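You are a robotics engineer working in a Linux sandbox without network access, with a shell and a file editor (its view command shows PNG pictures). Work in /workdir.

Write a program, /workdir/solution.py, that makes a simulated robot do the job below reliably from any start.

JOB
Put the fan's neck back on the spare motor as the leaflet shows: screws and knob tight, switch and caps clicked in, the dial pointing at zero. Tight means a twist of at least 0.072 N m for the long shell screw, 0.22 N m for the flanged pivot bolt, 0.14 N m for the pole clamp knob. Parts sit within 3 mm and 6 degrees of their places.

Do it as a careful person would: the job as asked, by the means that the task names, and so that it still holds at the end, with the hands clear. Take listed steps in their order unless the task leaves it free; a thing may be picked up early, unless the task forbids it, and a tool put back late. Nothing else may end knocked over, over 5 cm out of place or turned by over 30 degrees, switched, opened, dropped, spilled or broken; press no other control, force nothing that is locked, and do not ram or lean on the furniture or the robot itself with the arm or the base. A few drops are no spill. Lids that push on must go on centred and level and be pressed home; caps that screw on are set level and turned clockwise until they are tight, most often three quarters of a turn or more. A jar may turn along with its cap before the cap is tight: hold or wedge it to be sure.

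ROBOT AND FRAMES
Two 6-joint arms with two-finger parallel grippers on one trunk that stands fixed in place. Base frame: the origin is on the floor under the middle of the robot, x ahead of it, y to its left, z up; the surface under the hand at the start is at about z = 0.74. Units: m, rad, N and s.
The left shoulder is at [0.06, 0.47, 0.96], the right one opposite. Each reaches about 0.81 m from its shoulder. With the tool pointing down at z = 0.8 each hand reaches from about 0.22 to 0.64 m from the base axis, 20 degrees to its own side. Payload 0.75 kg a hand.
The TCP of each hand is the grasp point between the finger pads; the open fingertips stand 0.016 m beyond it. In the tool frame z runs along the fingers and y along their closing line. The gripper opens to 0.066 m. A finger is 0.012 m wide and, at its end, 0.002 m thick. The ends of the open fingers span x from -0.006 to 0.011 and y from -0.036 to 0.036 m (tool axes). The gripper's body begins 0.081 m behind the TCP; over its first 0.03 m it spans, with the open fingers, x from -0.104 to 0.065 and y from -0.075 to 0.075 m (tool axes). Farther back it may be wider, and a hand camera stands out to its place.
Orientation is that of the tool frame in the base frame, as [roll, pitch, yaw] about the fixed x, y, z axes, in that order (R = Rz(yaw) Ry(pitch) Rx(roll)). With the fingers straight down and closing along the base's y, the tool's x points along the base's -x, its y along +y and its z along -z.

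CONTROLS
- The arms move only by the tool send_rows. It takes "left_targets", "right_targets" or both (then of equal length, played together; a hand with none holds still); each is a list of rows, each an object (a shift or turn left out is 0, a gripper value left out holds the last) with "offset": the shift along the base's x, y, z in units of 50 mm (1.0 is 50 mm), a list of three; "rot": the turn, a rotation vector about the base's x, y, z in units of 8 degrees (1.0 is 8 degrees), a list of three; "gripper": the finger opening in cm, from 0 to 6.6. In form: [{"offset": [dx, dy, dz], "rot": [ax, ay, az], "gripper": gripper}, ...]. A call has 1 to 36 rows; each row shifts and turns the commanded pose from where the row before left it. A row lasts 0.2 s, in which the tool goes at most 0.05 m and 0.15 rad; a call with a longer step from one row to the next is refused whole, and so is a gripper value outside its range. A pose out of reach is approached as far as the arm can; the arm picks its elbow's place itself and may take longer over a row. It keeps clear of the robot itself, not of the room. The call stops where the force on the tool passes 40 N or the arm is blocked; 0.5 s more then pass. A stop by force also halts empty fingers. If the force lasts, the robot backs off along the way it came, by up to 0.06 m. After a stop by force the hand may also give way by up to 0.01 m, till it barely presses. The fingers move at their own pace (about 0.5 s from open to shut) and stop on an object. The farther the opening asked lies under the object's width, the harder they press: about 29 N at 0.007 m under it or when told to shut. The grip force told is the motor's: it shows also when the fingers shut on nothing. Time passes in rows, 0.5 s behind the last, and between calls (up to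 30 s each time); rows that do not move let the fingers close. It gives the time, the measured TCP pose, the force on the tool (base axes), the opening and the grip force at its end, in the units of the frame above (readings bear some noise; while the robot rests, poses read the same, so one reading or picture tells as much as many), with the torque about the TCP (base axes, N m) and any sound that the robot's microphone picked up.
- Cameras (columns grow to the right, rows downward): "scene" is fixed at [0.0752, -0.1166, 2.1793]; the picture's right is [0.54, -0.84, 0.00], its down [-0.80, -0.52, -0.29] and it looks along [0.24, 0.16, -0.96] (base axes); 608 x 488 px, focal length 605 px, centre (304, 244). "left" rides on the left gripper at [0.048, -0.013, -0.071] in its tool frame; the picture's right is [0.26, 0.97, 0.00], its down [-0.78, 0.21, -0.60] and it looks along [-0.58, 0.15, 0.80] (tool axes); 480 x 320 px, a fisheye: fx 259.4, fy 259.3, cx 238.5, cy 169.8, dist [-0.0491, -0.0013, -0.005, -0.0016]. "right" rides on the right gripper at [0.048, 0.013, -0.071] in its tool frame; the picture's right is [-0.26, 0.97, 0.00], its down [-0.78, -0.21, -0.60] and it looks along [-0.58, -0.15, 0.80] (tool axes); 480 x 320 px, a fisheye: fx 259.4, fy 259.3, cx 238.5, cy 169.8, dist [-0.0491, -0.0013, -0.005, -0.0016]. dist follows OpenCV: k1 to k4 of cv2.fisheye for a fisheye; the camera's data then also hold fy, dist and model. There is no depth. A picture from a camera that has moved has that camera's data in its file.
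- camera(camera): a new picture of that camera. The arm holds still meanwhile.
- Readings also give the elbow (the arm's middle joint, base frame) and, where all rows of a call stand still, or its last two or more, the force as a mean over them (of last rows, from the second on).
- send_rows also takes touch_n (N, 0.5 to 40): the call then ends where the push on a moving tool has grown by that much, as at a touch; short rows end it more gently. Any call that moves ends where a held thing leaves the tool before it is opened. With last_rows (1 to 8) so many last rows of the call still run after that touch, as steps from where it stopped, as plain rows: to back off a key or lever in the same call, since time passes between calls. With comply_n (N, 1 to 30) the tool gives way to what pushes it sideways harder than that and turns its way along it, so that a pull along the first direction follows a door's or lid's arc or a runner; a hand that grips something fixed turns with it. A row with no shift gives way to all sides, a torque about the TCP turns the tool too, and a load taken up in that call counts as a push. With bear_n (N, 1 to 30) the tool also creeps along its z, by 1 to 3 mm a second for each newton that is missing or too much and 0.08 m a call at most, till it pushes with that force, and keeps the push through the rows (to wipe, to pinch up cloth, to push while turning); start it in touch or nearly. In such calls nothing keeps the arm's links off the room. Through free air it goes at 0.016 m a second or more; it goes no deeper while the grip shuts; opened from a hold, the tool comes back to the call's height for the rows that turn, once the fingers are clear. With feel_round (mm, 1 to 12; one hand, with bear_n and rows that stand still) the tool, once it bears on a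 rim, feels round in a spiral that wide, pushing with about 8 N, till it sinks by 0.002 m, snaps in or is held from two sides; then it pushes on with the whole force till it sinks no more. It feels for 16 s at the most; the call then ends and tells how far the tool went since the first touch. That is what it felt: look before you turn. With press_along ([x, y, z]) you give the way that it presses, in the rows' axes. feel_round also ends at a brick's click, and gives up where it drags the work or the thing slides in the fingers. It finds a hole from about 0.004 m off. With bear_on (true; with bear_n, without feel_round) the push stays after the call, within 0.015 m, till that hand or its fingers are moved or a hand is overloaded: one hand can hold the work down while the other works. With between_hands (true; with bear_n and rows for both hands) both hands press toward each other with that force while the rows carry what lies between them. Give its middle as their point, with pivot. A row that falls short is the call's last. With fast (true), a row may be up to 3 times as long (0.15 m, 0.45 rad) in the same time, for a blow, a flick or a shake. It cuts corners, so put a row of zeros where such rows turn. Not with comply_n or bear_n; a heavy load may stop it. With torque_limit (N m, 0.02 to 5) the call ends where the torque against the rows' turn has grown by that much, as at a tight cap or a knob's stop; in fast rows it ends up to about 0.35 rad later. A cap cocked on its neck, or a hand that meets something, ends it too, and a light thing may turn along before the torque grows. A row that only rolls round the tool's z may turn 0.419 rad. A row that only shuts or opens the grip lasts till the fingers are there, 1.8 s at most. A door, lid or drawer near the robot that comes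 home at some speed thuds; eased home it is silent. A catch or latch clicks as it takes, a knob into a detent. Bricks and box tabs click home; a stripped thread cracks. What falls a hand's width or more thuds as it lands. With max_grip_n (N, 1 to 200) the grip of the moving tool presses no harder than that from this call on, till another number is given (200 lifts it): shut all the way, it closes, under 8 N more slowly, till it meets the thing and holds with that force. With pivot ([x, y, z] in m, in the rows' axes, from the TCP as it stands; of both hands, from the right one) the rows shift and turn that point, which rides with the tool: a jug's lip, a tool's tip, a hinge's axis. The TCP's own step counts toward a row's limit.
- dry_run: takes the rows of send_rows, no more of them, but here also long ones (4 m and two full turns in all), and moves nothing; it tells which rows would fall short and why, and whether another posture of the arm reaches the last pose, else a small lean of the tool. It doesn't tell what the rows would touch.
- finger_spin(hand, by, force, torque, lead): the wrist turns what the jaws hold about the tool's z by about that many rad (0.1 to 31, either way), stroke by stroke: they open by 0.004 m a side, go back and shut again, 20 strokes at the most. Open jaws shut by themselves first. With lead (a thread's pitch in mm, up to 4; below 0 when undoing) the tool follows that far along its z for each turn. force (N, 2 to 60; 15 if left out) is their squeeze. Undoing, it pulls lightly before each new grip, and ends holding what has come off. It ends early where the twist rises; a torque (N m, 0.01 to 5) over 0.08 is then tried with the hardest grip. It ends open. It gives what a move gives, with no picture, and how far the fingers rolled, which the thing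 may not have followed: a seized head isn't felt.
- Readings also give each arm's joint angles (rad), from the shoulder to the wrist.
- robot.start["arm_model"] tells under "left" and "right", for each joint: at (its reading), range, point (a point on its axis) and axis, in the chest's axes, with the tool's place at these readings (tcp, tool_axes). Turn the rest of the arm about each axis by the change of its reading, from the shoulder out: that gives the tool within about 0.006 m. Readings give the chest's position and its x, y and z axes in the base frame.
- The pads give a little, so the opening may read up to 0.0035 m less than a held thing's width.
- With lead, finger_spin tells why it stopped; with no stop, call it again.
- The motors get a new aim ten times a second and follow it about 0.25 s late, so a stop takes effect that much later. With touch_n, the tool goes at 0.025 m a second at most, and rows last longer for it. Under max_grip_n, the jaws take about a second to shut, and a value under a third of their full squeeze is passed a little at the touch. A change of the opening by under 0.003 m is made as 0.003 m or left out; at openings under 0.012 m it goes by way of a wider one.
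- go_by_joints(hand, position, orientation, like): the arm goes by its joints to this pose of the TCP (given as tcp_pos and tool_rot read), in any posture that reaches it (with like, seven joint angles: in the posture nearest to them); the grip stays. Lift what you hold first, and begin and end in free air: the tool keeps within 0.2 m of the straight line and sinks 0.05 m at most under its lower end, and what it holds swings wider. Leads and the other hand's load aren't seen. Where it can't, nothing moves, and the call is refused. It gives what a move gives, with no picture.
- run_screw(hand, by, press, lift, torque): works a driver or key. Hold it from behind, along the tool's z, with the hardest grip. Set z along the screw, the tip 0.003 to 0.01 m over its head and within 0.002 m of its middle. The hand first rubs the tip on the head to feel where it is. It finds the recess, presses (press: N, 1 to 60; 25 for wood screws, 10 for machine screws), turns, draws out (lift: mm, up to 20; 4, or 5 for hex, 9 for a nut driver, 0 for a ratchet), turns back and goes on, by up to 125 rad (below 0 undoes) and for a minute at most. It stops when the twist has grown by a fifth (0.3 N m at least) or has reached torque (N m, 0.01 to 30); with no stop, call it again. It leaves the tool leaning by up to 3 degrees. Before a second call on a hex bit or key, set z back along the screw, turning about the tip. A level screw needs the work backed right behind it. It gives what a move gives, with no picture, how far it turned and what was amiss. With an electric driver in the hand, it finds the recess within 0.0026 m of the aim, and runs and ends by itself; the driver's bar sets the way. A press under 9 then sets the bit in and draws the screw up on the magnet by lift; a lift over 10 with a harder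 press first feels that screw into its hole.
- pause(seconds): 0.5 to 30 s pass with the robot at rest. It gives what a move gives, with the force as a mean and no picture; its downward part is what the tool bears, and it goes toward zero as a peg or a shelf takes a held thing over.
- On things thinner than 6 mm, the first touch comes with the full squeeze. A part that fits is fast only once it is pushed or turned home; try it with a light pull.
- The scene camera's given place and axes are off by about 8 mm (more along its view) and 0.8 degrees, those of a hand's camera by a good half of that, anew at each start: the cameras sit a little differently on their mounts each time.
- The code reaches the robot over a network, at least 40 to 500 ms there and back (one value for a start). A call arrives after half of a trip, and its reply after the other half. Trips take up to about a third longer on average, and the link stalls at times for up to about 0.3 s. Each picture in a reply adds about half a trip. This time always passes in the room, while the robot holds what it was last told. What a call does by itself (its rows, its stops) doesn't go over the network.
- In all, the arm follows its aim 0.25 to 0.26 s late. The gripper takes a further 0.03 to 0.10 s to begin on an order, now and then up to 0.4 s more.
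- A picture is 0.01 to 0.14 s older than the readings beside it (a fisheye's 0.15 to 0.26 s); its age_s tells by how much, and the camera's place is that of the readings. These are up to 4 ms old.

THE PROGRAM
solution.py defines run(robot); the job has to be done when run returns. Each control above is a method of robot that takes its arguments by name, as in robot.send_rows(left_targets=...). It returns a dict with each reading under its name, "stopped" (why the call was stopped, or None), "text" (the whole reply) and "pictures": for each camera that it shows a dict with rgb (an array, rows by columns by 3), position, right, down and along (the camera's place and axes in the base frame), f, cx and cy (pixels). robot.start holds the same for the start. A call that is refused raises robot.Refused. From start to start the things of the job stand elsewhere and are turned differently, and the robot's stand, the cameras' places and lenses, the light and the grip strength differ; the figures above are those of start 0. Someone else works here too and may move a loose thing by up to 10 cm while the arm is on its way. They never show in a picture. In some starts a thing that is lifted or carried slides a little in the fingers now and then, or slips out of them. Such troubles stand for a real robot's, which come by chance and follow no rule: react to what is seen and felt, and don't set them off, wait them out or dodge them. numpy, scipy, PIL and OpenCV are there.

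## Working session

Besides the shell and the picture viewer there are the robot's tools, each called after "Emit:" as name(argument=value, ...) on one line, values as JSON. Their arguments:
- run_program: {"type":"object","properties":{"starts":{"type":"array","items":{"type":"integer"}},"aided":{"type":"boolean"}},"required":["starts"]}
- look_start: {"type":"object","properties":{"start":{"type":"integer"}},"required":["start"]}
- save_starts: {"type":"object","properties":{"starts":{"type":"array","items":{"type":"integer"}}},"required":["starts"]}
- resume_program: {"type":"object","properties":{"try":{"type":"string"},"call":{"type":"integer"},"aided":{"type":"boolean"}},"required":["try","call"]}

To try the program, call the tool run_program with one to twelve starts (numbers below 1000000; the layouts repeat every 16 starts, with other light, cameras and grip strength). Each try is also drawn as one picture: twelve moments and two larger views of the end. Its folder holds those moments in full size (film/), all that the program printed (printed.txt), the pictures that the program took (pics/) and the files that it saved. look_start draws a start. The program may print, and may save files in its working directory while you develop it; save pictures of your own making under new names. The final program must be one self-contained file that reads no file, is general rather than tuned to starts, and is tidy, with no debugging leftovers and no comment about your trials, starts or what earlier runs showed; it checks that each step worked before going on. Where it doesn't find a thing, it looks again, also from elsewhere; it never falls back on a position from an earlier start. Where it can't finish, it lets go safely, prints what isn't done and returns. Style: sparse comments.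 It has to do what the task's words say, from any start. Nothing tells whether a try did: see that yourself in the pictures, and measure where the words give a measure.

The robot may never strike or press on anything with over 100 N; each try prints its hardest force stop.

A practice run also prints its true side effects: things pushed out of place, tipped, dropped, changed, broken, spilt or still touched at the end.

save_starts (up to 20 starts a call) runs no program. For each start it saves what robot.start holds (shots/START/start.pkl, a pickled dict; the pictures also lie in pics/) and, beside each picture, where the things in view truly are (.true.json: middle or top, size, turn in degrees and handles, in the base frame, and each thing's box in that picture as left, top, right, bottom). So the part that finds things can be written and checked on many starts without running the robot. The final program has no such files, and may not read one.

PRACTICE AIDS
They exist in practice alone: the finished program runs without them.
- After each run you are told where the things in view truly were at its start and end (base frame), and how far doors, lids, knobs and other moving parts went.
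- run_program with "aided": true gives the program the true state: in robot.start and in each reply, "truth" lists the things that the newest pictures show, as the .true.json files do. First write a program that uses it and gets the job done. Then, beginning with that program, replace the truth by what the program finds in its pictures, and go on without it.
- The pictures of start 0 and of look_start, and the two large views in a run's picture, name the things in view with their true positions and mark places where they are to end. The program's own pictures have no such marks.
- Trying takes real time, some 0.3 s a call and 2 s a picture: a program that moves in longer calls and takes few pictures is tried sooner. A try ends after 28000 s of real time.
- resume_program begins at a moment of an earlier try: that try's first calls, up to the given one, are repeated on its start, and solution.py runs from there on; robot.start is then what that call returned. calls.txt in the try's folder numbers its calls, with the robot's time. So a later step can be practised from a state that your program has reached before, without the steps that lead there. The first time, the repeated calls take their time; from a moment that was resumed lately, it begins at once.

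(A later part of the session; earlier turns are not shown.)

```bash
cd /workdir; cat src/e_parts*; cat src/i_driver*
```

```text
# ---------------------------------------------------------------- the parts

ROUND = 24
# Redness and brightness beside the table's wood.
BLACK, WHITE, GREY, STEEL, RED, BROWN, ORANGE = (0, -1.8), (0, 0.9), (0, 0.4), (0, 0), (0.85, -0.9), (0.35, -0.9), (0.35, -0.3)


def hand_points():
    """Points of the shut right hand: place, the way it goes as the jaws open, and the room that it needs."""
    rows = []
    for side, z in itertools.product((1, -1), (15.6, 12, 8, 3, -3, -10, -19, -30, -41)):
        s = (15.6 - z) / 56.6
        for x, y in itertools.product(np.linspace(-3.4 - 16 * s, 8.6 + 12.4 * s, 3), (5 * s, 2 + 19 * s)):
            rows.append((x, side * y, z, side, 0.6 + 4 * s))
    rows += [(x, side * y, -53, side, 6) for side in (1, -1) for x in (-22, 0, 23) for y in (5, 21)]
    rows += [(x, side * 15, -66, side, 12) for side in (1, -1) for x in (-12, 12)]
    rows += [(x, y, -86, 0, 15.5) for x in (-7, 7) for y in np.linspace(-65, 65, 9)]
    rows += [(x, y, z, 0, 20) for y in (-9, 9) for x, z in ((-93, -100), (-80, -116))]
    rows += [(-52, 0, -118, 0, 22), (-22, 0, -115, 0, 25), (-5, 0, -115, 0, 21), (54, 15, -80, 0, 14), (35, 8, -88, 0, 7)]
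    rows += [(0, 0, z, 0, 37) for z in (-152, -178)]
    return np.array(rows) * [MM, MM, MM, 0.5, MM]


HAND = hand_points()


def pinch(z, width, x=0.0, across=(0,), dislike=0.0, askew=0):
    """Places where the pads can close on a part: frame (closing along its y), width, a cost, and how far askew will do to fetch it."""
    return [(shift(x, 0, z) @ (turn(EZ, a) if np.isscalar(a) else a), width * MM, dislike, askew) for a in across]


class Thing:
    """A shape, and T, where it is believed to be."""

    def __init__(self, shape, T=None):
        self.shape, self.T, self.sure = shape, T, False


class Part(Thing):
    """A loose part, the ways it can rest and those it may be set down in.

    It fits again after 1 / fold of a turn about its z, and looks the same after that or after 1 / looks of a turn.
    From afar its pose may be `mistaken` by some other turns. A slender one is held so that the camera sees its tip, and needs a steady hand.
    """

    def __init__(self, name, shape, fold, colour, pinches, rests=(0,), stays=None, looks=None, mistaken=(), slender=False):
        super().__init__(shape)
        self.name, self.fold, self.colour, self.mistaken, self.slender = name, fold, colour, mistaken, slender
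        self.fitted, self.wound, self.misses, self.fumbles = False, 0.0, 0, []
        self.turns, self.alike = (spun(2, np.arange(n) * 2 * np.pi / n) for n in (fold, looks or fold))
        points = np.vstack([shape.edges(eye)[:, :3] for eye in (EX, EY, EX + EY, EX - EY)])
        self.points = points[np.unique((points / (0.13 * shape.radius)).round(), axis=0, return_index=True)[1]]
        leans = [[turn(EY, r) if np.isscalar(r) else r for r in ways] for ways in (rests, stays or rests[:1])]
        self.rests, self.stays = ([lifted(R, -(points @ R[2, :3]).min()) for R in ways] for ways in leans)
        grips = [(F @ turn(EZ, flip) @ turn(EY, tilt) @ DOWN @ pose(-PAD), *rest)
                 for F, *rest in pinches for flip in ((0, 180) if fold % 2 or F[2, 1] or F[0, 3] else (0,)) for tilt in np.arange(-180, 180, 7.5)]
        body = HAND[:, 4] * (HAND[:, 3] == 0)
        grips = [g for g in grips if (shape.distance(apply(g[0], HAND[:, :3] + HAND[:, 3:4] * EY * (g[1] + 2 * MM))) > body).all()]
        grips = [g for g in grips if not slender or inv(g[0])[0, 3] > 6 * MM]
        self.grips, self.widths, self.dislikes, self.askews = map(np.array, zip(*grips))

    def facing(self, T, earlier):
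        """Of the poses that look like T, the one that is most like an earlier one, above all in its x axis."""
        return max(T @ self.alike, key=lambda T: (T * earlier)[:3, :2].sum(0) @ (3, 1))

    def resting(self, T):
        """The rest that is nearest to a pose."""
        return max(np.concatenate([rest @ self.alike for rest in self.rests]), key=lambda rest: T[2, :3] @ rest[2, :3])

    def same_side_up(self, A, B):
        return ((self.resting(A) @ self.turns)[:, 2, :3] @ self.resting(B)[2, :3]).max() > 0.999

    def settled(self, T, floor):
        """The pose in which it comes to rest when let go at T."""
        rest = self.resting(T)
        R = T @ inv(rest)
        rest = turn(EZ, heading([R[0, 0] + R[1, 1], R[1, 0] - R[0, 1]])) @ rest
        return pose([*(apply(T, self.shape.middle) - apply(rest, self.shape.middle))[:2], floor]) @ rest

    def bite(self, tools, widths):
        """For some tool poses, how far from their tips both jaws still meet the part."""
        depths, shares = np.arange(1, 17, 1.5) * MM, np.array([[0.47, 0.4], [-0.47, -0.4]])
        tools = (inv(self.T) @ tools @ pose(TIP + PAD * EX))[:, None, None, None, :3]
        points = tools[..., 3] + tools[..., 1] * (widths[:, None, None] * shares)[..., None, None] - tools[..., 2] * depths[:, None]
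        return np.where(self.shape.distance(points) < 0, depths, 0.5 * MM).max((2, 3)).min(1)

    def misgivings(self, tools):
        """A cost for tool poses like those with which taking it has failed."""
        return sum(3 * np.exp(-(((tools - T)[:, :3] / [0.5, 0.5, 0.5, 10 * MM]) ** 2).sum((1, 2))) for T in self.fumbles)

    def doubt(self, T, mm, degrees, point=None, rolled=0):
        """Covariance in the part's frame, from deviations about its middle or a point, in the axes that T is given in."""
        A = adjoint(inv(T) @ pose(apply(T, self.shape.middle) if point is None else point))
        A[5] *= self.fold != ROUND
        return A @ spread(mm, degrees) @ A.T + spread(0, (0, 0, rolled * (4 < self.fold < ROUND)))


def make_parts():
    around, flat = np.arange(0, 180, 30), turn(EX, 90)
    tumbles = [about(13.8 * MM * EZ, axis * np.pi / 2) for axis in (EX, -EX, 2 * EX, EY, -EY)]
    screws = [Part(f"{side} shell screw", screw_shape(), ROUND, STEEL, pinch(42.5, 8.2) + pinch(42, 8.2, -2.9, dislike=2)
                   + pinch(24, 4.8, -1.2, dislike=1, askew=40), (87,), slender=True) for side in ("left", "right")]
    return dict(
        ring=Part("tilt ring", ring_shape(), ROUND, BLACK, pinch(5, 37.4) + pinch(7, 37.4, dislike=0.3)),
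        lower=Part("lower shell", lower_shape(), 1, WHITE, pinch(28, 38.6, -59), (0, 180)),
        switch=Part("switch", switch_shape(), 1, BROWN, pinch(18, 27.5, across=(0, 90))
                    + pinch(14, 27.5, across=(0, 90), dislike=0.5, askew=20), (0, 90), (0, -90), looks=4, mistaken=tumbles),
        terminal=Part("terminal block", terminal_shape(), 2, ORANGE,
                      pinch(16, 13.4, askew=40) + pinch(16, 31.4, across=(90,)), (0, flat, 90)),
        capacitor=Part("capacitor", capacitor_shape(), 2, BLACK, pinch(21, 13.6, askew=40) + pinch(21, 31.7, across=(90,)), (0, flat)),
        sleeve=Part("pole sleeve", sleeve_shape(), ROUND, BLACK, pinch(0, 31.8, askew=40) + pinch(0, 52, 11, (flat,), 1, 10)
                    + pinch(-17, 31.8, dislike=1, askew=20) + pinch(17, 31.8, dislike=1, askew=20)
                    + pinch(-22, 7, 13.5, (90,), 3, 60) + pinch(22, 7, 13.5, (90,), 3, 60), (90, 0)),
        upper=Part("upper shell", upper_shape(), 1, WHITE, pinch(25, 14.4, -79.5, (90,))),
        screw1=screws[0],
        screw2=screws[1],
        washer=Part("washer", washer_shape(), ROUND, RED, pinch(3.6, 27.4) + pinch(5, 27.4, dislike=0.3) + pinch(6, 27.4, dislike=1)),
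        bolt=Part("pivot bolt", bolt_shape(), ROUND, STEEL, pinch(25, 20.8) + pinch(14, 4.6, dislike=1, askew=50)
                  + pinch(26.5, 8, -7, (turn(EY, 19) @ flat,), dislike=2, askew=20), (71, 180), (71, 90)),
        bush=Part("cord bush", bush_shape(), ROUND, BLACK, pinch(13, 15.8), (0, 90, 180), (0, 90)),
        cap=Part("pivot cap", cap_shape(), ROUND, GREY, pinch(8, 34.6)),
        knob=Part("clamp knob", knob_shape(), 8, BLACK, pinch(22, 29.6, across=(0, 15, 30), askew=20)
                  + pinch(18.5, 29.6, across=(0, 22), dislike=1), (51, 90, 0, 180, 148), (51, 86)),
        dial=Part("dial", dial_shape(), 1, BLACK, pinch(18, 6.4) + pinch(8, 34, across=around, dislike=0.3)),
    )


class Seat:
    """Where a part goes on its base part. Its point `lead` meets the rim `entry` millimetres higher, and is surely in below `inside`.

    It is let go `drop` above its place. `push` is the height of its top and the opening of the fingers that press on it.
    In a `shallow` seat a part only stays once it has clicked.
    """

    def __init__(self, base, T, entry, inside, lead=(0, 0, 0), drop=0.0, push=(), thread=None, shallow=False):
        self.base, self.T, self.push, self.thread, self.shallow = base, T, [v * MM for v in push], thread, shallow
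        self.entry, self.inside, self.lead, self.drop = entry * MM, inside * MM, np.array(lead) * MM, drop * MM


class Thread:
    """The twist that a fastener needs, its pitch and turns, the height of its recess if any, and where the fingertips hold it."""

    def __init__(self, torque, pitch, turns, head, level, width, flanged=False):
        self.torque, self.turns, self.flanged = torque, turns, flanged
        self.pitch, self.head, self.level, self.opening = np.array([pitch, head, level, width + 8.5]) * MM

    def proud(self, wound):
        """How far it still stands out after some turns."""
        return max(self.turns - wound, 0) * self.pitch


# In the leaflet's order.
SEATS = dict(
    ring=Seat(None, shift(0, 0, 57.7), 21.5, 17),
    lower=Seat(None, shift(-71.7, 0, 46), 13, 10, (71.7, 0, 20.5)),
    switch=Seat("lower", shift(0, 0, 9.7) @ turn(EZ, -90), 5, 4.2, push=(27.7, 14)),
    terminal=Seat("lower", shift(26.5, 0, 9.7) @ turn(EZ, 90), 5, 2.5),
    capacitor=Seat("lower", shift(-26.5, 0, 9.7) @ turn(EZ, 90), 5, 2.5),
    sleeve=Seat("lower", shift(-77, 0, 29.6) @ turn(EY, 90), 16, 13, drop=5),
    upper=Seat("lower", shift(0, 0, 30), 13, 10),
    screw1=Seat("upper", shift(0, 34.8, -10.8), 40.3, 20, drop=5, thread=Thread(0.072, 0.8, 6.1, 43.9, 41.8, 8.2)),
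    screw2=Seat("upper", shift(0, -34.8, -10.8), 40.3, 20, drop=5, thread=Thread(0.072, 0.8, 6.1, 43.9, 41.8, 8.2)),
    washer=Seat(None, shift(0, 0, 75.9), 3.5, 2.3),
    bolt=Seat(None, shift(0, 0, 56.3), 23, 16, drop=12, thread=Thread(0.22, 0.9, 6.5, 29.3, 25.3, 9.2, flanged=True)),
    bush=Seat("upper", shift(30.3, 0, 30.1), 6.3, 4.2, push=(17.8, 8), shallow=True),
    cap=Seat(None, shift(0, 0, 75.2), 10, 7, push=(14, 12)),
    knob=Seat("upper", shift(-79.5, 0, 20), 11, 8, drop=5, thread=Thread(0.14, 1.1, 5, 0, 17.5, 31)),
    dial=Seat("upper", shift(0, 0, 30.5) @ turn(EZ, 90), 6.5, 6.5, push=(22.9, 0)),
)


# ---------------------------------------------------------------- the screwdriver

COLLAR, HANDLE, SUNK = 109 * MM, 153 * MM, 64 * MM
# The bit's thin end doesn't show in pictures; it lies that far from where it seems, in the left hand's axes.
BIT = np.array([1.7, -0.4, 0]) * MM
# How far the hand rolls to either side, bare and with the screwdriver; its own friction shows as a twist of up to IDLE_TWIST.
SWING, BIT_SWING, IDLE_TWIST = 2.65, 1.7, 0.1


class Driving(Search):
    """The right hand fetches the screwdriver by its collar; the left one, which reaches the neck, takes it from behind."""

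    meeting, collar_grip, dropped = None, None, False

    def first_free(self, arm, tools, moves, things, enough=15 * MM):
        """The first of some tool poses that leaves the hand room, also after each of some moves, or else the roomiest."""
        spare = np.full(len(tools), enough)
        for poses in (tools, *(move(tools) for move in moves)):
            q = arm.joints(poses)
            ok = arm.allows(q) & (arm.stretch(q) < REACH - 12 * MM) & (np.abs(q[:, 5]) < 2.8) & (q[:, 4] > 0.5) & (spare > 0)
            spare[~ok] = -1
            if ok.any():
                spare[ok] = np.minimum(spare[ok], self.clearance(arm, q[ok], 50 * MM, things, arm.load, enough))
        if spare.max() < 0:
            raise Trouble("there is no room to handle the screwdriver")
        return tools[spare.argmax()]

    def clasp(self, arm, T, back, point):
        """Takes the screwdriver at T, coming along the fingers."""
        driver, height = self.driver, apply(inv(self.driver.T) @ T, point)[2]
        self.go(arm, T @ pose(-back * EZ), WIDEST)
        if self.refine(driver, [self.look(arm)], (2, 2, 1), (1.5, 1.5, 5), (3, 2, 1)).score < 0.25:
            raise Trouble("the screwdriver isn't where it was")
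        T = pose(apply(driver.T, height * EZ) - apply(T, point)) @ T
        arm.glide(T, 12 * MM, opening=46 * MM)
        arm.trim(T, point)
        arm.grip(0)
        note("gripped", arm, T, point)
        if arm.width < 15 * MM:
            raise Trouble("the screwdriver isn't in the fingers")
        grasp = inv(arm.tool) @ driver.T
        arm.held, arm.grasp, arm.span = driver, pose(-apply(grasp, height * EZ) * EY) @ grasp, arm.width

    def unclasp(self, arm, back):
        arm.grip(46 * MM)
        self.driver.T, arm.held = arm.tool @ arm.grasp, None
        poses = np.array([arm.tool @ pose(-share * back * EZ) for share in (1, 0.85, 0.7, 0.55)])
        arm.glide(poses[arm.allows(arm.joints(poses)).argmax()], 12 * MM)

    def hold_out(self, arm, T):
        self.go(arm, T)
        self.check_grasp(arm, self.look(arm))
        self.driver.T, self.busy = arm.tool @ arm.grasp, self.arms[arm is self.arms[0]]

    def draw_driver(self):
        """Lifts the screwdriver out of its block with the right hand."""
        arm = self.busy = self.arms[1]
        collar = pose(apply(self.driver.T, COLLAR * EZ))
        tools = np.array([collar @ turn(EZ, yaw) @ turn(EY, -tilt) @ turn(EX, 180) @ pose(-PAD)
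                          for tilt in (70, 64, 58) for yaw in (98, 90, 82, 10, 0)])
        T = self.first_free(arm, tools, (lambda T: lifted(T, 90 * MM), lambda T: T @ shift(z=-55)), self.things(self.driver), enough=8 * MM)
        self.clasp(arm, T, 55 * MM, PAD)
        T, self.collar_grip = arm.tool, inv(arm.grasp)
        arm.draw_out(SUNK - 10 * MM, 6 * MM)
        arm.glide(lifted(T, 90 * MM), free=False)
        self.check_grasp(arm, self.look(arm), inv(arm.tool) @ self.driver.T)
        if self.in_hole(arm, arm.tool):
            self.unclasp(arm, 55 * MM)
            raise Trouble("the screwdriver has slid back into its block")

    def pass_left(self):
        left, right = self.arms
        held = pose(R=right.tool[:3, :3]) @ pose(-right.grasp[:3, 3])
        tools = np.array([pose([x, y, TABLE + z]) @ turn(EZ, yaw - heading(held[:3, 2])) @ held for z in (0.07, 0.09)
                          for x, y in ((0.28, 0.03), (0.24, 0.02), (0.3, 0.08), (0.22, -0.01)) for yaw in (125, 115, 135)])
        self.hold_out(right, self.first_free(right, tools, (lambda T: T @ shift(z=-55),), self.things()))
        self.meeting = self.driver.T
        tools = self.driver.T @ self.driver.turns @ pose(HANDLE * EZ) @ DOWN
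        self.clasp(left, self.first_free(left, tools, (lambda T: T @ shift(z=-85),), self.things(self.driver)), 85 * MM, TIP)
        self.unclasp(right, 55 * MM)
        self.check_grasp(left, self.look(left))

    def pass_right(self):
        left, right = self.arms
        tools = np.array([shift(-d / 3, d) @ self.meeting @ inv(left.grasp) for d in (0, 25, 50, 75, 100)])
        self.hold_out(left, self.first_free(left, tools, (lambda T: T @ shift(z=-70),), self.things()))
        self.clasp(right, self.driver.T @ self.collar_grip, 55 * MM, PAD)
        self.unclasp(left, 85 * MM)
        self.check_grasp(right, self.look(right))

    def sheathe_driver(self, arm, home):
        """Lowers the screwdriver, held by its collar, into its block."""
        self.go(arm, lifted(home @ inv(arm.grasp), 88 * MM))
        for misses in range(12):
            self.check_grasp(arm, self.look(arm))
            T, tip = pose(1.5 * peck(misses)) @ home @ inv(arm.grasp), arm.grasp[:3, 3]
            arm.glide(lifted(T, SUNK + 3 * MM), 3 * MM)
            arm.trim(lifted(T, SUNK + 3 * MM), tip)
            note("gripped", arm, T, tip)
            self.sink(arm, arm.height(T, tip) - 2 * MM, tip, 7 * MM)
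            note("inserted", arm, T, tip)
            if arm.height(T, tip) < SUNK - 20 * MM:
                self.unclasp(arm, 55 * MM)
                self.driver.T = self.bench.T @ DRIVER_HOLE
                return
            arm.glide(lifted(T, SUNK + 12 * MM))
        raise Trouble("the screwdriver doesn't go into its block")

    def wield_driver(self):
        left, right = self.arms
        if left.held is None:
            if right.held is None:
                self.draw_driver()
            self.pass_left()
        return left

    def stow_driver(self):
        left, right = self.arms
        if left.held is not None:
            self.pass_right()
        if right.held is not None:
            self.sheathe_driver(right, self.bench.T @ DRIVER_HOLE)
            if self.refine(self.driver, [self.look(right)], (2, 2, 1), (1.5, 1.5, 5), (3, 2, 1)).score < 0.25:
                raise Trouble("the screwdriver doesn't stand in its block")
        return True

    def wind(self, arm, point, end, torque, astray=lambda: False):
        """Rolls the hand on in small steps; tells whether it bore a torque with some to spare before the roll's end."""
        twists, goal = [0], 1.4 * torque + IDLE_TWIST
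        while arm.q[5] < end - 0.25 * (twists[-1] < 0.7 * goal) and min(twists[-2:]) < goal and not astray():
            arm.roll(np.clip(0.3 * (goal + IDLE_TWIST / 2 - max(twists[-2:])) / goal, 0.03, 0.3) if twists[-1] < goal else 0.01, point)
            twists.append(arm.twist())
        note("stroke", arm, point, np.array(twists) * 100, [arm.torque[2] * 100])
        return min(twists[-2:]) >= goal and not astray()

    def aim_bit(self, arm, key, aside):
        """Looks at the bit and the screw; returns the bit's place on the tool and the pose in which it meets the head."""
        part, pictures = self.parts[key], self.check_seat(arm, key)
        proud, tip = SEATS[key].thread.proud(part.wound), arm.grasp[:3, 3] + BIT
        part.T = lifted(self.seat_of(key), proud)
        if not SEATS[key].base:
            self.refine(part, pictures, (1, 1, 0.3), 0.1)
        return tip, self.bit_stance(arm, key, tip, aside)

    def bit_stance(self, arm, key, tip, aside=0):
        return self.stance(apply(self.parts[key].T, EZ * SEATS[key].thread.head) + aside, tip, 14 * MM, [arm], -BIT_SWING)[1]

    def press_and_turn(self, arm, key, aside):
        """One stroke of the screwdriver; tells whether the bit sat in the recess and whether the screw is tight."""
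        def astray():
            off = apply(arm.tool, tip) - apply(T, tip)
            return norm(off[:2]) > 4 * MM or off[2] < -4.5 * MM or off[2] > -0.4 * MM and arm.q[5] > begun + 1.3

        self.go(arm, lifted(self.bit_stance(arm, key, arm.grasp[:3, 3] + BIT), 12 * MM))
        for _ in range(2):
            tip, T = self.aim_bit(arm, key, aside)
            self.come_down(arm, T, 3.5 * MM, tip, within=0.5 * MM)
            arm.nudge(np.zeros(6), relax=True)
        arm.dip(lifted(T, -5.5 * MM), tip, 2)
        note("stroke", arm, tip, tip * 1e3)
        begun = arm.q[5]
        tight = self.wind(arm, tip, BIT_SWING + 0.3, SEATS[key].thread.torque, astray)
        engaged = not astray()
        self.parts[key].wound += engaged * (arm.q[5] - begun - 0.4) / (2 * np.pi)
        note("shot", arm, self.parts[key])
        self.draw_bit(arm, tip)
        return engaged, tight

    def drive(self, key):
        """Tightens a screw with the screwdriver, which is taken afresh once it has turned askew in the fingers."""
        part, thread, misses = self.parts[key], SEATS[key].thread, 0
        part.T = lifted(self.seat_of(key), thread.proud(part.wound))
        for _ in range(14 + int(2 * max(thread.turns - part.wound, 0))):
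            arm = self.wield_driver()
            if angle(arm.grasp[:3, 2], -EZ) > 7:
                self.pass_right()
                self.pass_left()
            engaged, tight = self.press_and_turn(arm, key, 1.3 * peck(misses))
            misses += not engaged
            if tight:
                self.check_seat(arm, key)
                return True
        raise Trouble(f"the {part.name} doesn't get tight")

    def draw_bit(self, arm, tip):
        """Under a twist the bit wedges in the recess and lifts the work, so it is unwound and wiggled on its way out."""
        arm.roll(-0.05 - max(arm.twist(), 0) / ROLL_STIFFNESS, tip)
        arm.nudge(np.zeros(6), relax=True)
        arm.rise(3 * MM, tip)
        note("shot", arm, self.driver)
        for by in (0.05, -0.05):
            arm.roll(by, tip)
        arm.rise(10 * MM, tip)

    def pinch_head(self, arm, T, thread, proud):
        """Shuts the fingertips on a fastener's head. They stand on its flange if it has one, which gives them the most of a low head."""
        T = lifted(T, proud if thread.flanged else proud / 2)
        if arm.height(T, TIP) > 9 * MM or angle(arm.tool[:3, 2], T[:3, 2]) > 3:
            self.come_down(arm, T, (1 + 3 * thread.flanged) * MM, TIP, thread.opening, 1.5 * MM)
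        if thread.flanged:
            arm.settle(T, TIP, 1.1 * MM)
            arm.dip(lifted(T, -2 * MM), TIP, 2)
        else:
            arm.settle(T, TIP, 1.1 * MM, 0.6 * MM + 0.1 * proud)
            arm.nudge(np.zeros(6), relax=True)
        arm.grip(0)
        note("stroke", arm, TIP)
        return arm.width > EMPTY

    def unhook(self, arm, T, thread):
        """Stirs a screw that has caught on the rim of its thread, till it sinks out of the fingers' reach."""
        for tries in range(10):
            if not self.pinch_head(arm, pose(peck(2 * tries) / 2 + EZ * (thread.proud(0) + 4 * MM)) @ T, thread, 0):
                break
            with contextlib.suppress(Trouble):
                arm.roll(SWING)
            arm.grip(thread.opening)
            arm.roll(arm.joints(T)[5] - arm.q[5])
        arm.grip(thread.opening)

    def turn_head(self, arm, part, thread):
        """One stroke of the fingers, which may slip off; tells whether a screw is about snug, or a knob tight."""
        begun, left, tight = arm.q[5], 2 * np.pi * (thread.turns - 0.2 - part.wound), False
        with contextlib.suppress(Trouble):
            if thread.head or left > 2 * SWING:
                arm.roll(np.clip(left, 0.1, 2 * SWING))
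            else:
                tight = self.wind(arm, TIP, SWING + 0.1, 1.15 * thread.torque)
        part.wound += (arm.q[5] - begun) / (2 * np.pi)
        return part.wound > thread.turns - 0.4 if thread.head else tight

    def twirl(self, key):
        """Runs a fastener in with the fingers. What they leave of a screw's turns falls to the screwdriver."""
        part, thread, empty = self.parts[key], SEATS[key].thread, 0
        note("snapshot", "turn_" + key)
        arm, T = self.stance(apply(self.seat_of(key), EZ * thread.level), hover=22 * MM, roll=-SWING)
        self.go(arm, lifted(T, 22 * MM), thread.opening)
        self.check_seat(arm, key)
        part.T = self.seat_of(key)
        T = pose(apply(part.T, EZ * thread.level) - apply(T, TIP)) @ T
        if part.slender:
            self.unhook(arm, T, thread)
        for strokes_left in range(19, -1, -1):
            felt = self.pinch_head(arm, lifted(T, -empty * MM), thread, thread.proud(part.wound))
            empty = 0 if felt else empty + 1
            done = felt and self.turn_head(arm, part, thread)
            if done or empty > 3 or not strokes_left:
                break
            arm.grip(thread.opening)
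            if thread.flanged:
                arm.rise(4 * MM, TIP)
            if felt:
                arm.roll(arm.joints(T)[5] - arm.q[5])
        arm.nudge(np.zeros(6), relax=True)
        self.withdraw(arm)
        if not (part.wound or thread.flanged and self.seated(arm, key)):
            part.T, part.fitted = None, False
            raise Trouble(f"the {part.name} isn't in its hole")
        if not (done or thread.head):
            raise Trouble(f"the {part.name} doesn't get tight")
        return True
```

```bash
cd /workdir; cat src/d_arm*
```

```text
# ---------------------------------------------------------------- an arm

DOWN = turn(EY, 180)
PAD = np.array([3.0, 0, 13.0]) * MM
TIP = np.array([0, 0, 15.4]) * MM
WIDEST = 66 * MM
REACH = 0.6
# A joint hangs by SAG, trails its aim by PLAY in the way it last moved, and gives by 1 / STIFFNESS under a torque.
SAG = np.array([0, 20.0, 8.0, 0, 1.0, 0]) * 1e-3
PLAY = np.array([2.5, 15.0, 6.0, 3.0, 3.5, 3.0]) * 1e-3
LEEWAY = np.array([0.05, 0.003, 0.05, 0.05, 0.05, 0.05])
TICK = 1.6e-3
STIFFNESS = np.array([200.0, 430, 430, 100, 100, 50])
ROLL_STIFFNESS = 9.3
# Doubt about the arm's base, its joints' zeros and the camera's mount.
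DOUBT = np.r_[np.array([20, 20, 7]) * MM, np.array([0.4, 0.4, 2, 0.6, 0.6, 0.6, 2.5, 2.5, 2.5]) * DEG, [3.5 * MM] * 3, [0.45 * DEG] * 3]
FINGERS = {side: finger_shape(side) for side in (1, -1)}
FAT_FINGERS = {side: finger_shape(side, 0.9) for side in (1, -1)}


class Trouble(Exception):
    """A step went otherwise than planned."""


def spun(axis, angles):
    """Rotations about one coordinate axis, as a stack of poses."""
    i, j = (axis + 1) % 3, (axis + 2) % 3
    T = np.zeros(np.shape(angles) + (4, 4)) + np.eye(4)
    T[..., i, i] = T[..., j, j] = np.cos(angles)
    T[..., j, i] = np.sin(angles)
    T[..., i, j] = -T[..., j, i]
    return T


def small_log(T):
    w = [T[..., 2, 1] - T[..., 1, 2], T[..., 0, 2] - T[..., 2, 0], T[..., 1, 0] - T[..., 0, 1]]
    return np.concatenate([T[..., :3, 3], np.stack(w, -1) / 2], -1)


def lifted(T, height):
    return pose(EZ * height) @ T


def between(A, B, share):
    return pose(A[:3, 3] + share * (B[:3, 3] - A[:3, 3]), rot(share * rotvec(B[:3, :3] @ A[:3, :3].T)) @ A[:3, :3])


class Arm:
    """Kinematics, calibration and motion. Poses are true ones; joint values are as the motors read them."""

    def __init__(self, robot, side):
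        self.robot, self.side = robot, side
        model, chest = robot.start["arm_model"][side], np.array(robot.start["chest position"])
        self.shoulder, elbow, wrist = np.array(model["point"])[[1, 3, 5]] + chest
        tool = pose(model["tcp"] + chest, np.array(model["tool_axes"]).T)
        self.links = norm(elbow - self.shoulder), norm(wrist - elbow), norm(tool[:3, 3] - wrist)
        self.forget()
        real = [0, 1, 3, 4, 5, 6]
        q = self.nominal_joints(tool)
        self.signs = np.sign((self.jacobian(q)[3:].T * np.array(model["axis"])[real]).sum(1))
        self.zeros = q - self.signs * np.array(model["at"])[real]
        self.limits = np.sort(self.zeros + self.signs * np.array(model["range"])[real].T, 0) + [[1], [-1]] * LEEWAY
        self.read(robot.start)
        self.lens = Picture(robot.start["pictures"][side])
        self.mount = inv(self.nominal(self.q)) @ self.lens.T
        self.aim, self.way, self.lag = self.q, np.zeros(6), -SAG
        self.held, self.grasp, self.span, self.clicked = None, None, 0.0, False

    # kinematics

    def chain(self, q):
        """Frames at the elbow, the wrist and the tool."""
        upper, fore, hand = (pose(EX * length) for length in self.links)
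        elbow = pose(self.shoulder) @ spun(2, q[..., 0]) @ spun(1, q[..., 1]) @ upper
        wrist = elbow @ spun(1, q[..., 2]) @ fore
        return elbow, wrist, wrist @ spun(0, q[..., 3]) @ spun(1, q[..., 4]) @ spun(0, q[..., 5]) @ (hand @ spun(1, np.pi / 2))

    def nominal(self, q):
        return self.chain(q)[2]

    def nominal_joints(self, T):
        upper, fore, hand = self.links
        v = T[..., :3, 3] - hand * T[..., :3, 2] - self.shoulder
        waist = np.arctan2(v[..., 1], v[..., 0])
        elbow = np.arccos(np.clip(((v * v).sum(-1) - upper ** 2 - fore ** 2) / (2 * upper * fore), -1, 1))
        shoulder = -np.arctan2(v[..., 2], np.hypot(v[..., 0], v[..., 1])) - np.arctan2(fore * np.sin(elbow), upper + fore * np.cos(elbow))
        M = spun(1, -shoulder - elbow) @ spun(2, -waist) @ T @ spun(1, -np.pi / 2)
        wrist = np.arctan2(M[..., 1, 0], -M[..., 2, 0]), np.arccos(np.clip(M[..., 0, 0], -1, 1)), np.arctan2(M[..., 0, 1], M[..., 0, 2])
        return np.stack([waist, shoulder, elbow, *wrist], -1)

    def base(self, errors):
        return pose(self.shoulder) @ exp(errors[:6]) @ pose(-self.shoulder)

    def true(self, q, errors=None):
        errors = self.errors if errors is None else errors
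        return self.base(errors) @ self.nominal(q + errors[6:12])

    def joints(self, T):
        return self.nominal_joints(inv(self.base(self.errors)) @ T) - self.errors[6:12]

    def stretch(self, q):
        upper, fore, _ = self.links
        return np.sqrt(upper ** 2 + fore ** 2 + 2 * upper * fore * np.cos(q[..., 2]))

    def unsteadiness(self, q):
        """The nearer the arm is to being straight, the more its elbow jitters."""
        return 8 * np.exp((self.stretch(q) - REACH) / (30 * MM))

    def allows(self, q):
        within = ((q > self.limits[0]) & (q < self.limits[1])).all(-1)
        return within & (self.stretch(q) < REACH) & (self.stretch(q) > 0.17) & (q[..., 4] > 0.2) & (np.abs(q[..., [0, 3]]) < 1.9).all(-1)

    def jacobian(self, q, point=(0, 0, 0)):
        """How a point of the tool moves and turns with each joint, in the room's axes."""
        T = self.true(q + np.vstack([np.zeros(6), np.eye(6) * 1e-6])) @ pose(point)
        return adjoint(pose(R=T[0, :3, :3])) @ small_log(inv(T[0]) @ T[1:]).T / 1e-6

    @property
    def tool(self):
        return self.true(self.q)

    @property
    def load(self):
        """Points of the held part in the tool's frame."""
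        return np.zeros((0, 3)) if self.held is None else apply(self.grasp, self.held.points)

    # calibration

    def forget(self):
        self.errors, self.doubt, self.sightings = np.zeros(18), np.diag(DOUBT ** 2), []

    def eye(self, q, errors=None):
        """The camera's pose in the room, or without joint values in the tool's frame."""
        errors = self.errors if errors is None else errors
        mount = self.mount @ exp(errors[12:])
        return mount if q is None else self.true(q, errors) @ mount

    def eye_jacobian(self, q):
        back = np.linalg.inv(self.eye(q))
        return np.stack([small_log(back @ self.eye(q, self.errors + e)) for e in np.eye(18) * 1e-6], -1) / 1e-6

    def compare(self, picture, shape, T, others, carried=False, **search):
        """Fits a shape whose pose T is known, in the room or on the tool, within the doubt about the camera."""
        A, J = adjoint(inv(T) @ picture.T), self.eye_jacobian(None if carried else picture.q)
        return Fit(shape, T, A @ (2 * J @ self.doubt @ J.T + spread(0.4, 0.12)) @ A.T, [picture], others, **search)

    def learn(self, picture, T, fit, carried=False):
        """Takes a good fit as a measurement of where the camera truly is."""
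        if fit.count < 60 or fit.score < 0.27:
            return False
        q, A = None if carried else picture.q, adjoint(inv(fit.T) @ picture.T)
        information = 0.3 * A.T @ fit.information @ A
        information = np.linalg.solve(np.eye(6) + information @ spread(0.15, 0.05), information)
        self.sightings.append((q, self.eye(q) @ inv(picture.T) @ T @ inv(fit.T) @ picture.T, information))
        self.calibrate()
        self.place(picture)
        return True

    def recentre(self):
        """Shifts and turns all sightings so that the arm's base stands at its own place; returns that change."""
        change = inv(self.base(self.errors * np.isin(range(18), (0, 1, 5))))
        self.sightings = [(q, T if q is None else change @ T, information) for q, T, information in self.sightings]
        self.calibrate()
        return change

    def calibrate(self):
        groups = [[s for s in self.sightings if (s[0] is None) == carried] for carried in (False, True)]
        for _ in range(3):
            H, b = np.diag(DOUBT ** -2), -self.errors / DOUBT ** 2
            for group in filter(None, groups):
                q, seen, information = zip(*group)
                q = None if q[0] is None else np.array(q)
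                miss = small_log(np.linalg.inv(self.eye(q)) @ np.array(seen))
                J = np.broadcast_to(self.eye_jacobian(q), (len(miss), 6, 18))
                chi = np.einsum("ni,nij,nj->n", miss, information, miss)
                weighted = J.transpose(0, 2, 1) @ (np.array(information) / np.sqrt(1 + chi / 8)[:, None, None])
                H, b = H + (weighted @ J).sum(0), b + (weighted @ miss[..., None]).sum(0)[:, 0]
            self.doubt = np.linalg.inv(H)
            self.errors = self.errors + self.doubt @ b

    def place(self, picture):
        picture.T = self.eye(picture.q)
        back = inv(self.eye(None))
        picture.blockers[:2] = [(FAT_FINGERS[s], back @ pose(EY * s * picture.width / 2)) for s in (1, -1)]

    def picture(self):
        picture = Picture(self.robot.camera(camera=self.side)["pictures"][self.side])
        picture.q, picture.width, picture.arm = self.q, self.width, self
        self.place(picture)
        return picture

    def sight_fingers(self, picture):
        solids = [Hull(s.corners / MM + [0, side * picture.width / MM / 2, 0], i == 0)
                  for side in (1, -1) for i, s in enumerate(FINGERS[side].solids)]
        picture.blockers = []
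        fit = self.compare(picture, Shape(solids), self.true(picture.q), [], carried=True, **WIDE_SEARCH)
        self.learn(picture, self.true(picture.q), fit, carried=True)
        self.place(picture)

    # motion

    def read(self, reply):
        self.q = self.zeros + self.signs * np.delete(reply[self.side + "_joint angles"], 2)
        self.width = reply[self.side + "_width"]
        self.force, self.torque = np.array(reply[self.side + "_contact_force"]), np.array(reply[self.side + "_ft_torque"])

    def aim_for(self, q, way=0):
        """The aim under which the joints come to rest at q, having moved a given way; the shoulder's load grows with reach."""
        load = np.ones(6)
        load[1] = (self.links[0] * np.cos(q[1]) + self.links[1] * np.cos(q[1] + q[2])) / 0.48
        return q + (self.lag + PLAY * way) * load

    def jump(self, q, mend=True):
        """Goes by the joints, after which the aim is known exactly, whereas rows let it drift."""
        T = self.nominal(q)
        angles = np.arctan2(T[2, 1], T[2, 2]), -np.arcsin(T[2, 0]), np.arctan2(T[1, 0], T[0, 0])
        like = np.insert((q - self.zeros) * self.signs, 2, 0)
        self.moved(q, self.robot.go_by_joints(hand=self.side, position=T[:3, 3].tolist(), orientation=np.array(angles).tolist(),
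                                              like=like.tolist()), mend)

    def moved(self, aim, reply, mend=True):
        self.read(reply)
        self.aim = aim
        self.clicked |= any(line.startswith("heard") and ("snap" in line or "click" in line) for line in reply["text"].splitlines())
        if reply["stopped"]:
            self.aim, self.way = self.q, np.zeros(6)
            if mend:
                with contextlib.suppress(self.robot.Refused):
                    self.jump(self.aim_for(self.q), mend=False)
            raise Trouble(f"the {self.side} arm was stopped")

    def play(self, aims, opening=None, fast=False):
        """Sends joint aims as rows."""
        steps = []
        for a, b in zip([self.aim, *aims], aims):
            way = log(inv(self.nominal(a)) @ self.nominal(b))
            steps += list(np.linspace(a, b, 2 + int(max(norm(way[:3]) / 0.048, norm(way[3:]) / (0.42 if fast else 0.145))))[1:])
        for first in range(0, len(steps), 36):
            part = np.array(steps[first:first + 36])
            T = self.nominal(np.vstack([self.aim, part]))
            rows = [{"offset": ((B[:3, 3] - A[:3, 3]) / 0.05).round(9).tolist(),
                     "rot": (rotvec(B[:3, :3] @ A[:3, :3].T) / (8 * DEG)).round(9).tolist()} for A, B in zip(T, T[1:])]
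            if opening is not None:
                rows[0]["gripper"] = float(np.clip(opening * 100, 0, 6.6))
            self.moved(part[-1], self.robot.send_rows(**{self.side + "_targets": rows}, fast=fast))

    def follow(self, path, opening=None, rest=0, free=True):
        """Moves the joints along a path. In free air, what they fall short by is made up for in later moves."""
        aims, start = [], self.q
        for before, q in zip([start, *path], path):
            self.way = np.clip(self.way + (q - before) / 0.0005, -1, 1)
            aims.append(self.aim_for(q, self.way))
        self.play(aims + aims[-1:] * rest, opening)
        if free:
            short = (path[-1] - self.q) * (np.abs(self.q - start) > 0.006)
            self.lag = np.clip(self.lag + 0.2 * short, -SAG - PLAY, -SAG + PLAY)

    def nudge(self, step, relax=False, ticks=1):
        """A small step of some joints; one that sticks gets a further tick each time. Relaxed, the others don't creep."""
        way = np.sign(step)
        change = way * np.maximum(way * (self.aim_for(self.q + step, 0.85 * way) - self.aim), ticks * TICK)
        if relax:
            change = np.where(way, change, self.aim_for(self.q) - self.aim)
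        self.way = np.where(way, way, self.way * (not relax))
        try:
            self.jump(self.aim + change)
        except self.robot.Refused:
            note("refused")
            self.play([self.aim + change])

    def grip(self, opening):
        self.play([self.aim], opening)

    def roll(self, by, point=TIP):
        """Rolls the hand clockwise about the line from the wrist through a point of the tool."""
        axis = unit(point + EZ * self.links[2])
        q = self.joints(self.tool @ np.array([about(point, axis * a) for a in np.linspace(0, by, 2 + int(abs(by) / 0.34))]))
        self.play(list(self.aim + np.unwrap(q, axis=0)[1:] - q[0]), fast=True)

    def twist(self):
        """The torque with which the hand rolls clockwise, from how far it trails its aim."""
        return (self.aim[5] - self.q[5]) * ROLL_STIFFNESS

    def paced(self, a, b):
        """A straight way in joint space, cut into rows."""
        shares = np.linspace(0, 1, 41)
        T = self.nominal(a + shares[:, None] * (b - a))
        steps = small_log(np.linalg.inv(T[:-1]) @ T[1:])
        time = np.r_[0, np.cumsum(np.maximum(np.linalg.norm(steps[:, :3], axis=1) / 0.032, np.linalg.norm(steps[:, 3:], axis=1) / 0.1))]
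        return list(a + np.interp(np.linspace(0, time[-1], int(time[-1]) + 2)[1:], time, shares)[:, None] * (b - a))

    def glide(self, T, pace=6 * MM, **how):
        """Moves the tool in a straight line."""
        start = self.tool
        way = log(inv(start) @ T)
        n = 1 + int(max(norm(way[:3]) / pace, norm(way[3:]) / 0.08))
        path = self.joints(np.array([between(start, T, (i + 1) / n) for i in range(n)]))
        if (self.stretch(path) > REACH + 4 * MM).any() or np.abs(np.diff([self.q, *path], axis=0)).max() > 1:
            raise Trouble("that lies out of reach")
        self.follow(list(path), **how)

    def settle(self, T, point=PAD, within=0.45 * MM, height=None, tries=9):
        """Sets the wrist so that the shoulder alone, in going down, takes a point of the tool to its place in T.

        With a tolerance for the height, the elbow takes it there instead, which it does in finer steps.
        """
        joints = [1 if height is None else 2, 3, 4, 5]
        for left in range(tries, -1, -1):
            miss = apply(T, point) - apply(self.tool, point)
            twist = rotvec(T[:3, :3] @ self.tool[:3, :3].T)[2]
            J = self.jacobian(self.q, point)[[0, 1, 2, 5]]
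            if height is not None and (abs(miss[2]) < height or left < tries / 2):
                miss[2] = 0
            step, A = np.zeros(6), J[:, joints]
            step[joints] = np.linalg.solve(A.T @ A + 0.01 ** 2 * np.eye(4), A.T @ np.r_[miss, twist])
            off = np.abs(step) * np.r_[0, 0, 0, np.linalg.norm(J[:2, 3:5], axis=0), 0.045] / within
            off[2] = 0 if height is None else abs(miss[2]) / height
            if off.max() < 1 or not left:
                return
            if left < tries - 1 and angle(self.tool[:3, 2], T[:3, 2]) > 5:
                raise Trouble("something is in the hand's way")
            step *= off >= 1
            if 0 < abs(step[3]) < 0.005:
                step[0], step[3] = step[3] * (J[:2, 3] @ J[:2, 0]) / (J[:2, 0] @ J[:2, 0]), 0
            self.nudge(step, relax=True)

    def trim(self, T, point=PAD, within=1 * MM):
        """Brings all joints to their values for T, till a point of the tool is in its place."""
        for _ in range(6):
            step = self.joints(T) - self.q
            if norm(apply(T, point) - apply(self.tool, point)) < within or np.abs(step).max() < 1.5 * TICK:
                return
            self.nudge(step * (np.abs(step) > 1.5 * TICK), relax=True)

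    def draw_out(self, height, step):
        """Lifts a thing out of a narrow hole, each joint aiming only a little ahead, so that it doesn't wedge."""
        T = self.tool
        for _ in range(40):
            risen = max(self.height(T), 0)
            if risen > height:
                return
            way = self.joints(lifted(T, 1.2 * risen + step)) - self.q
            self.nudge(way * (np.abs(way) > TICK), relax=True)
            note("sink", self, T, PAD)
        raise Trouble("it sticks in its hole")

    def rise(self, height, point=PAD):
        """Lifts the tool by the shoulder alone."""
        T = lifted(self.tool, height)
        for _ in range(6):
            if self.height(T, point) < -0.25 * height:
                self.nudge(np.eye(6)[1] * self.height(T, point) / -self.jacobian(self.q, point)[2, 1], ticks=2)

    def height(self, T, point=PAD):
        return (apply(self.tool, point) - apply(T, point))[2]

    def bears(self):
        return self.force[2] > 8

    def dip(self, T, point=PAD, ticks=1):
        """Lowers the tool by the shoulder till it bears or is down at T; tells how far above T it is then."""
        for _ in range(14):
            left = self.height(T, point)
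            if left < 0.6 * MM or self.bears():
                break
            self.nudge(np.eye(6)[1] * min(left, 3 * MM) / -self.jacobian(self.q, point)[2, 1], ticks=ticks)
            note("sink", self, T, point)
        return self.height(T, point)
```

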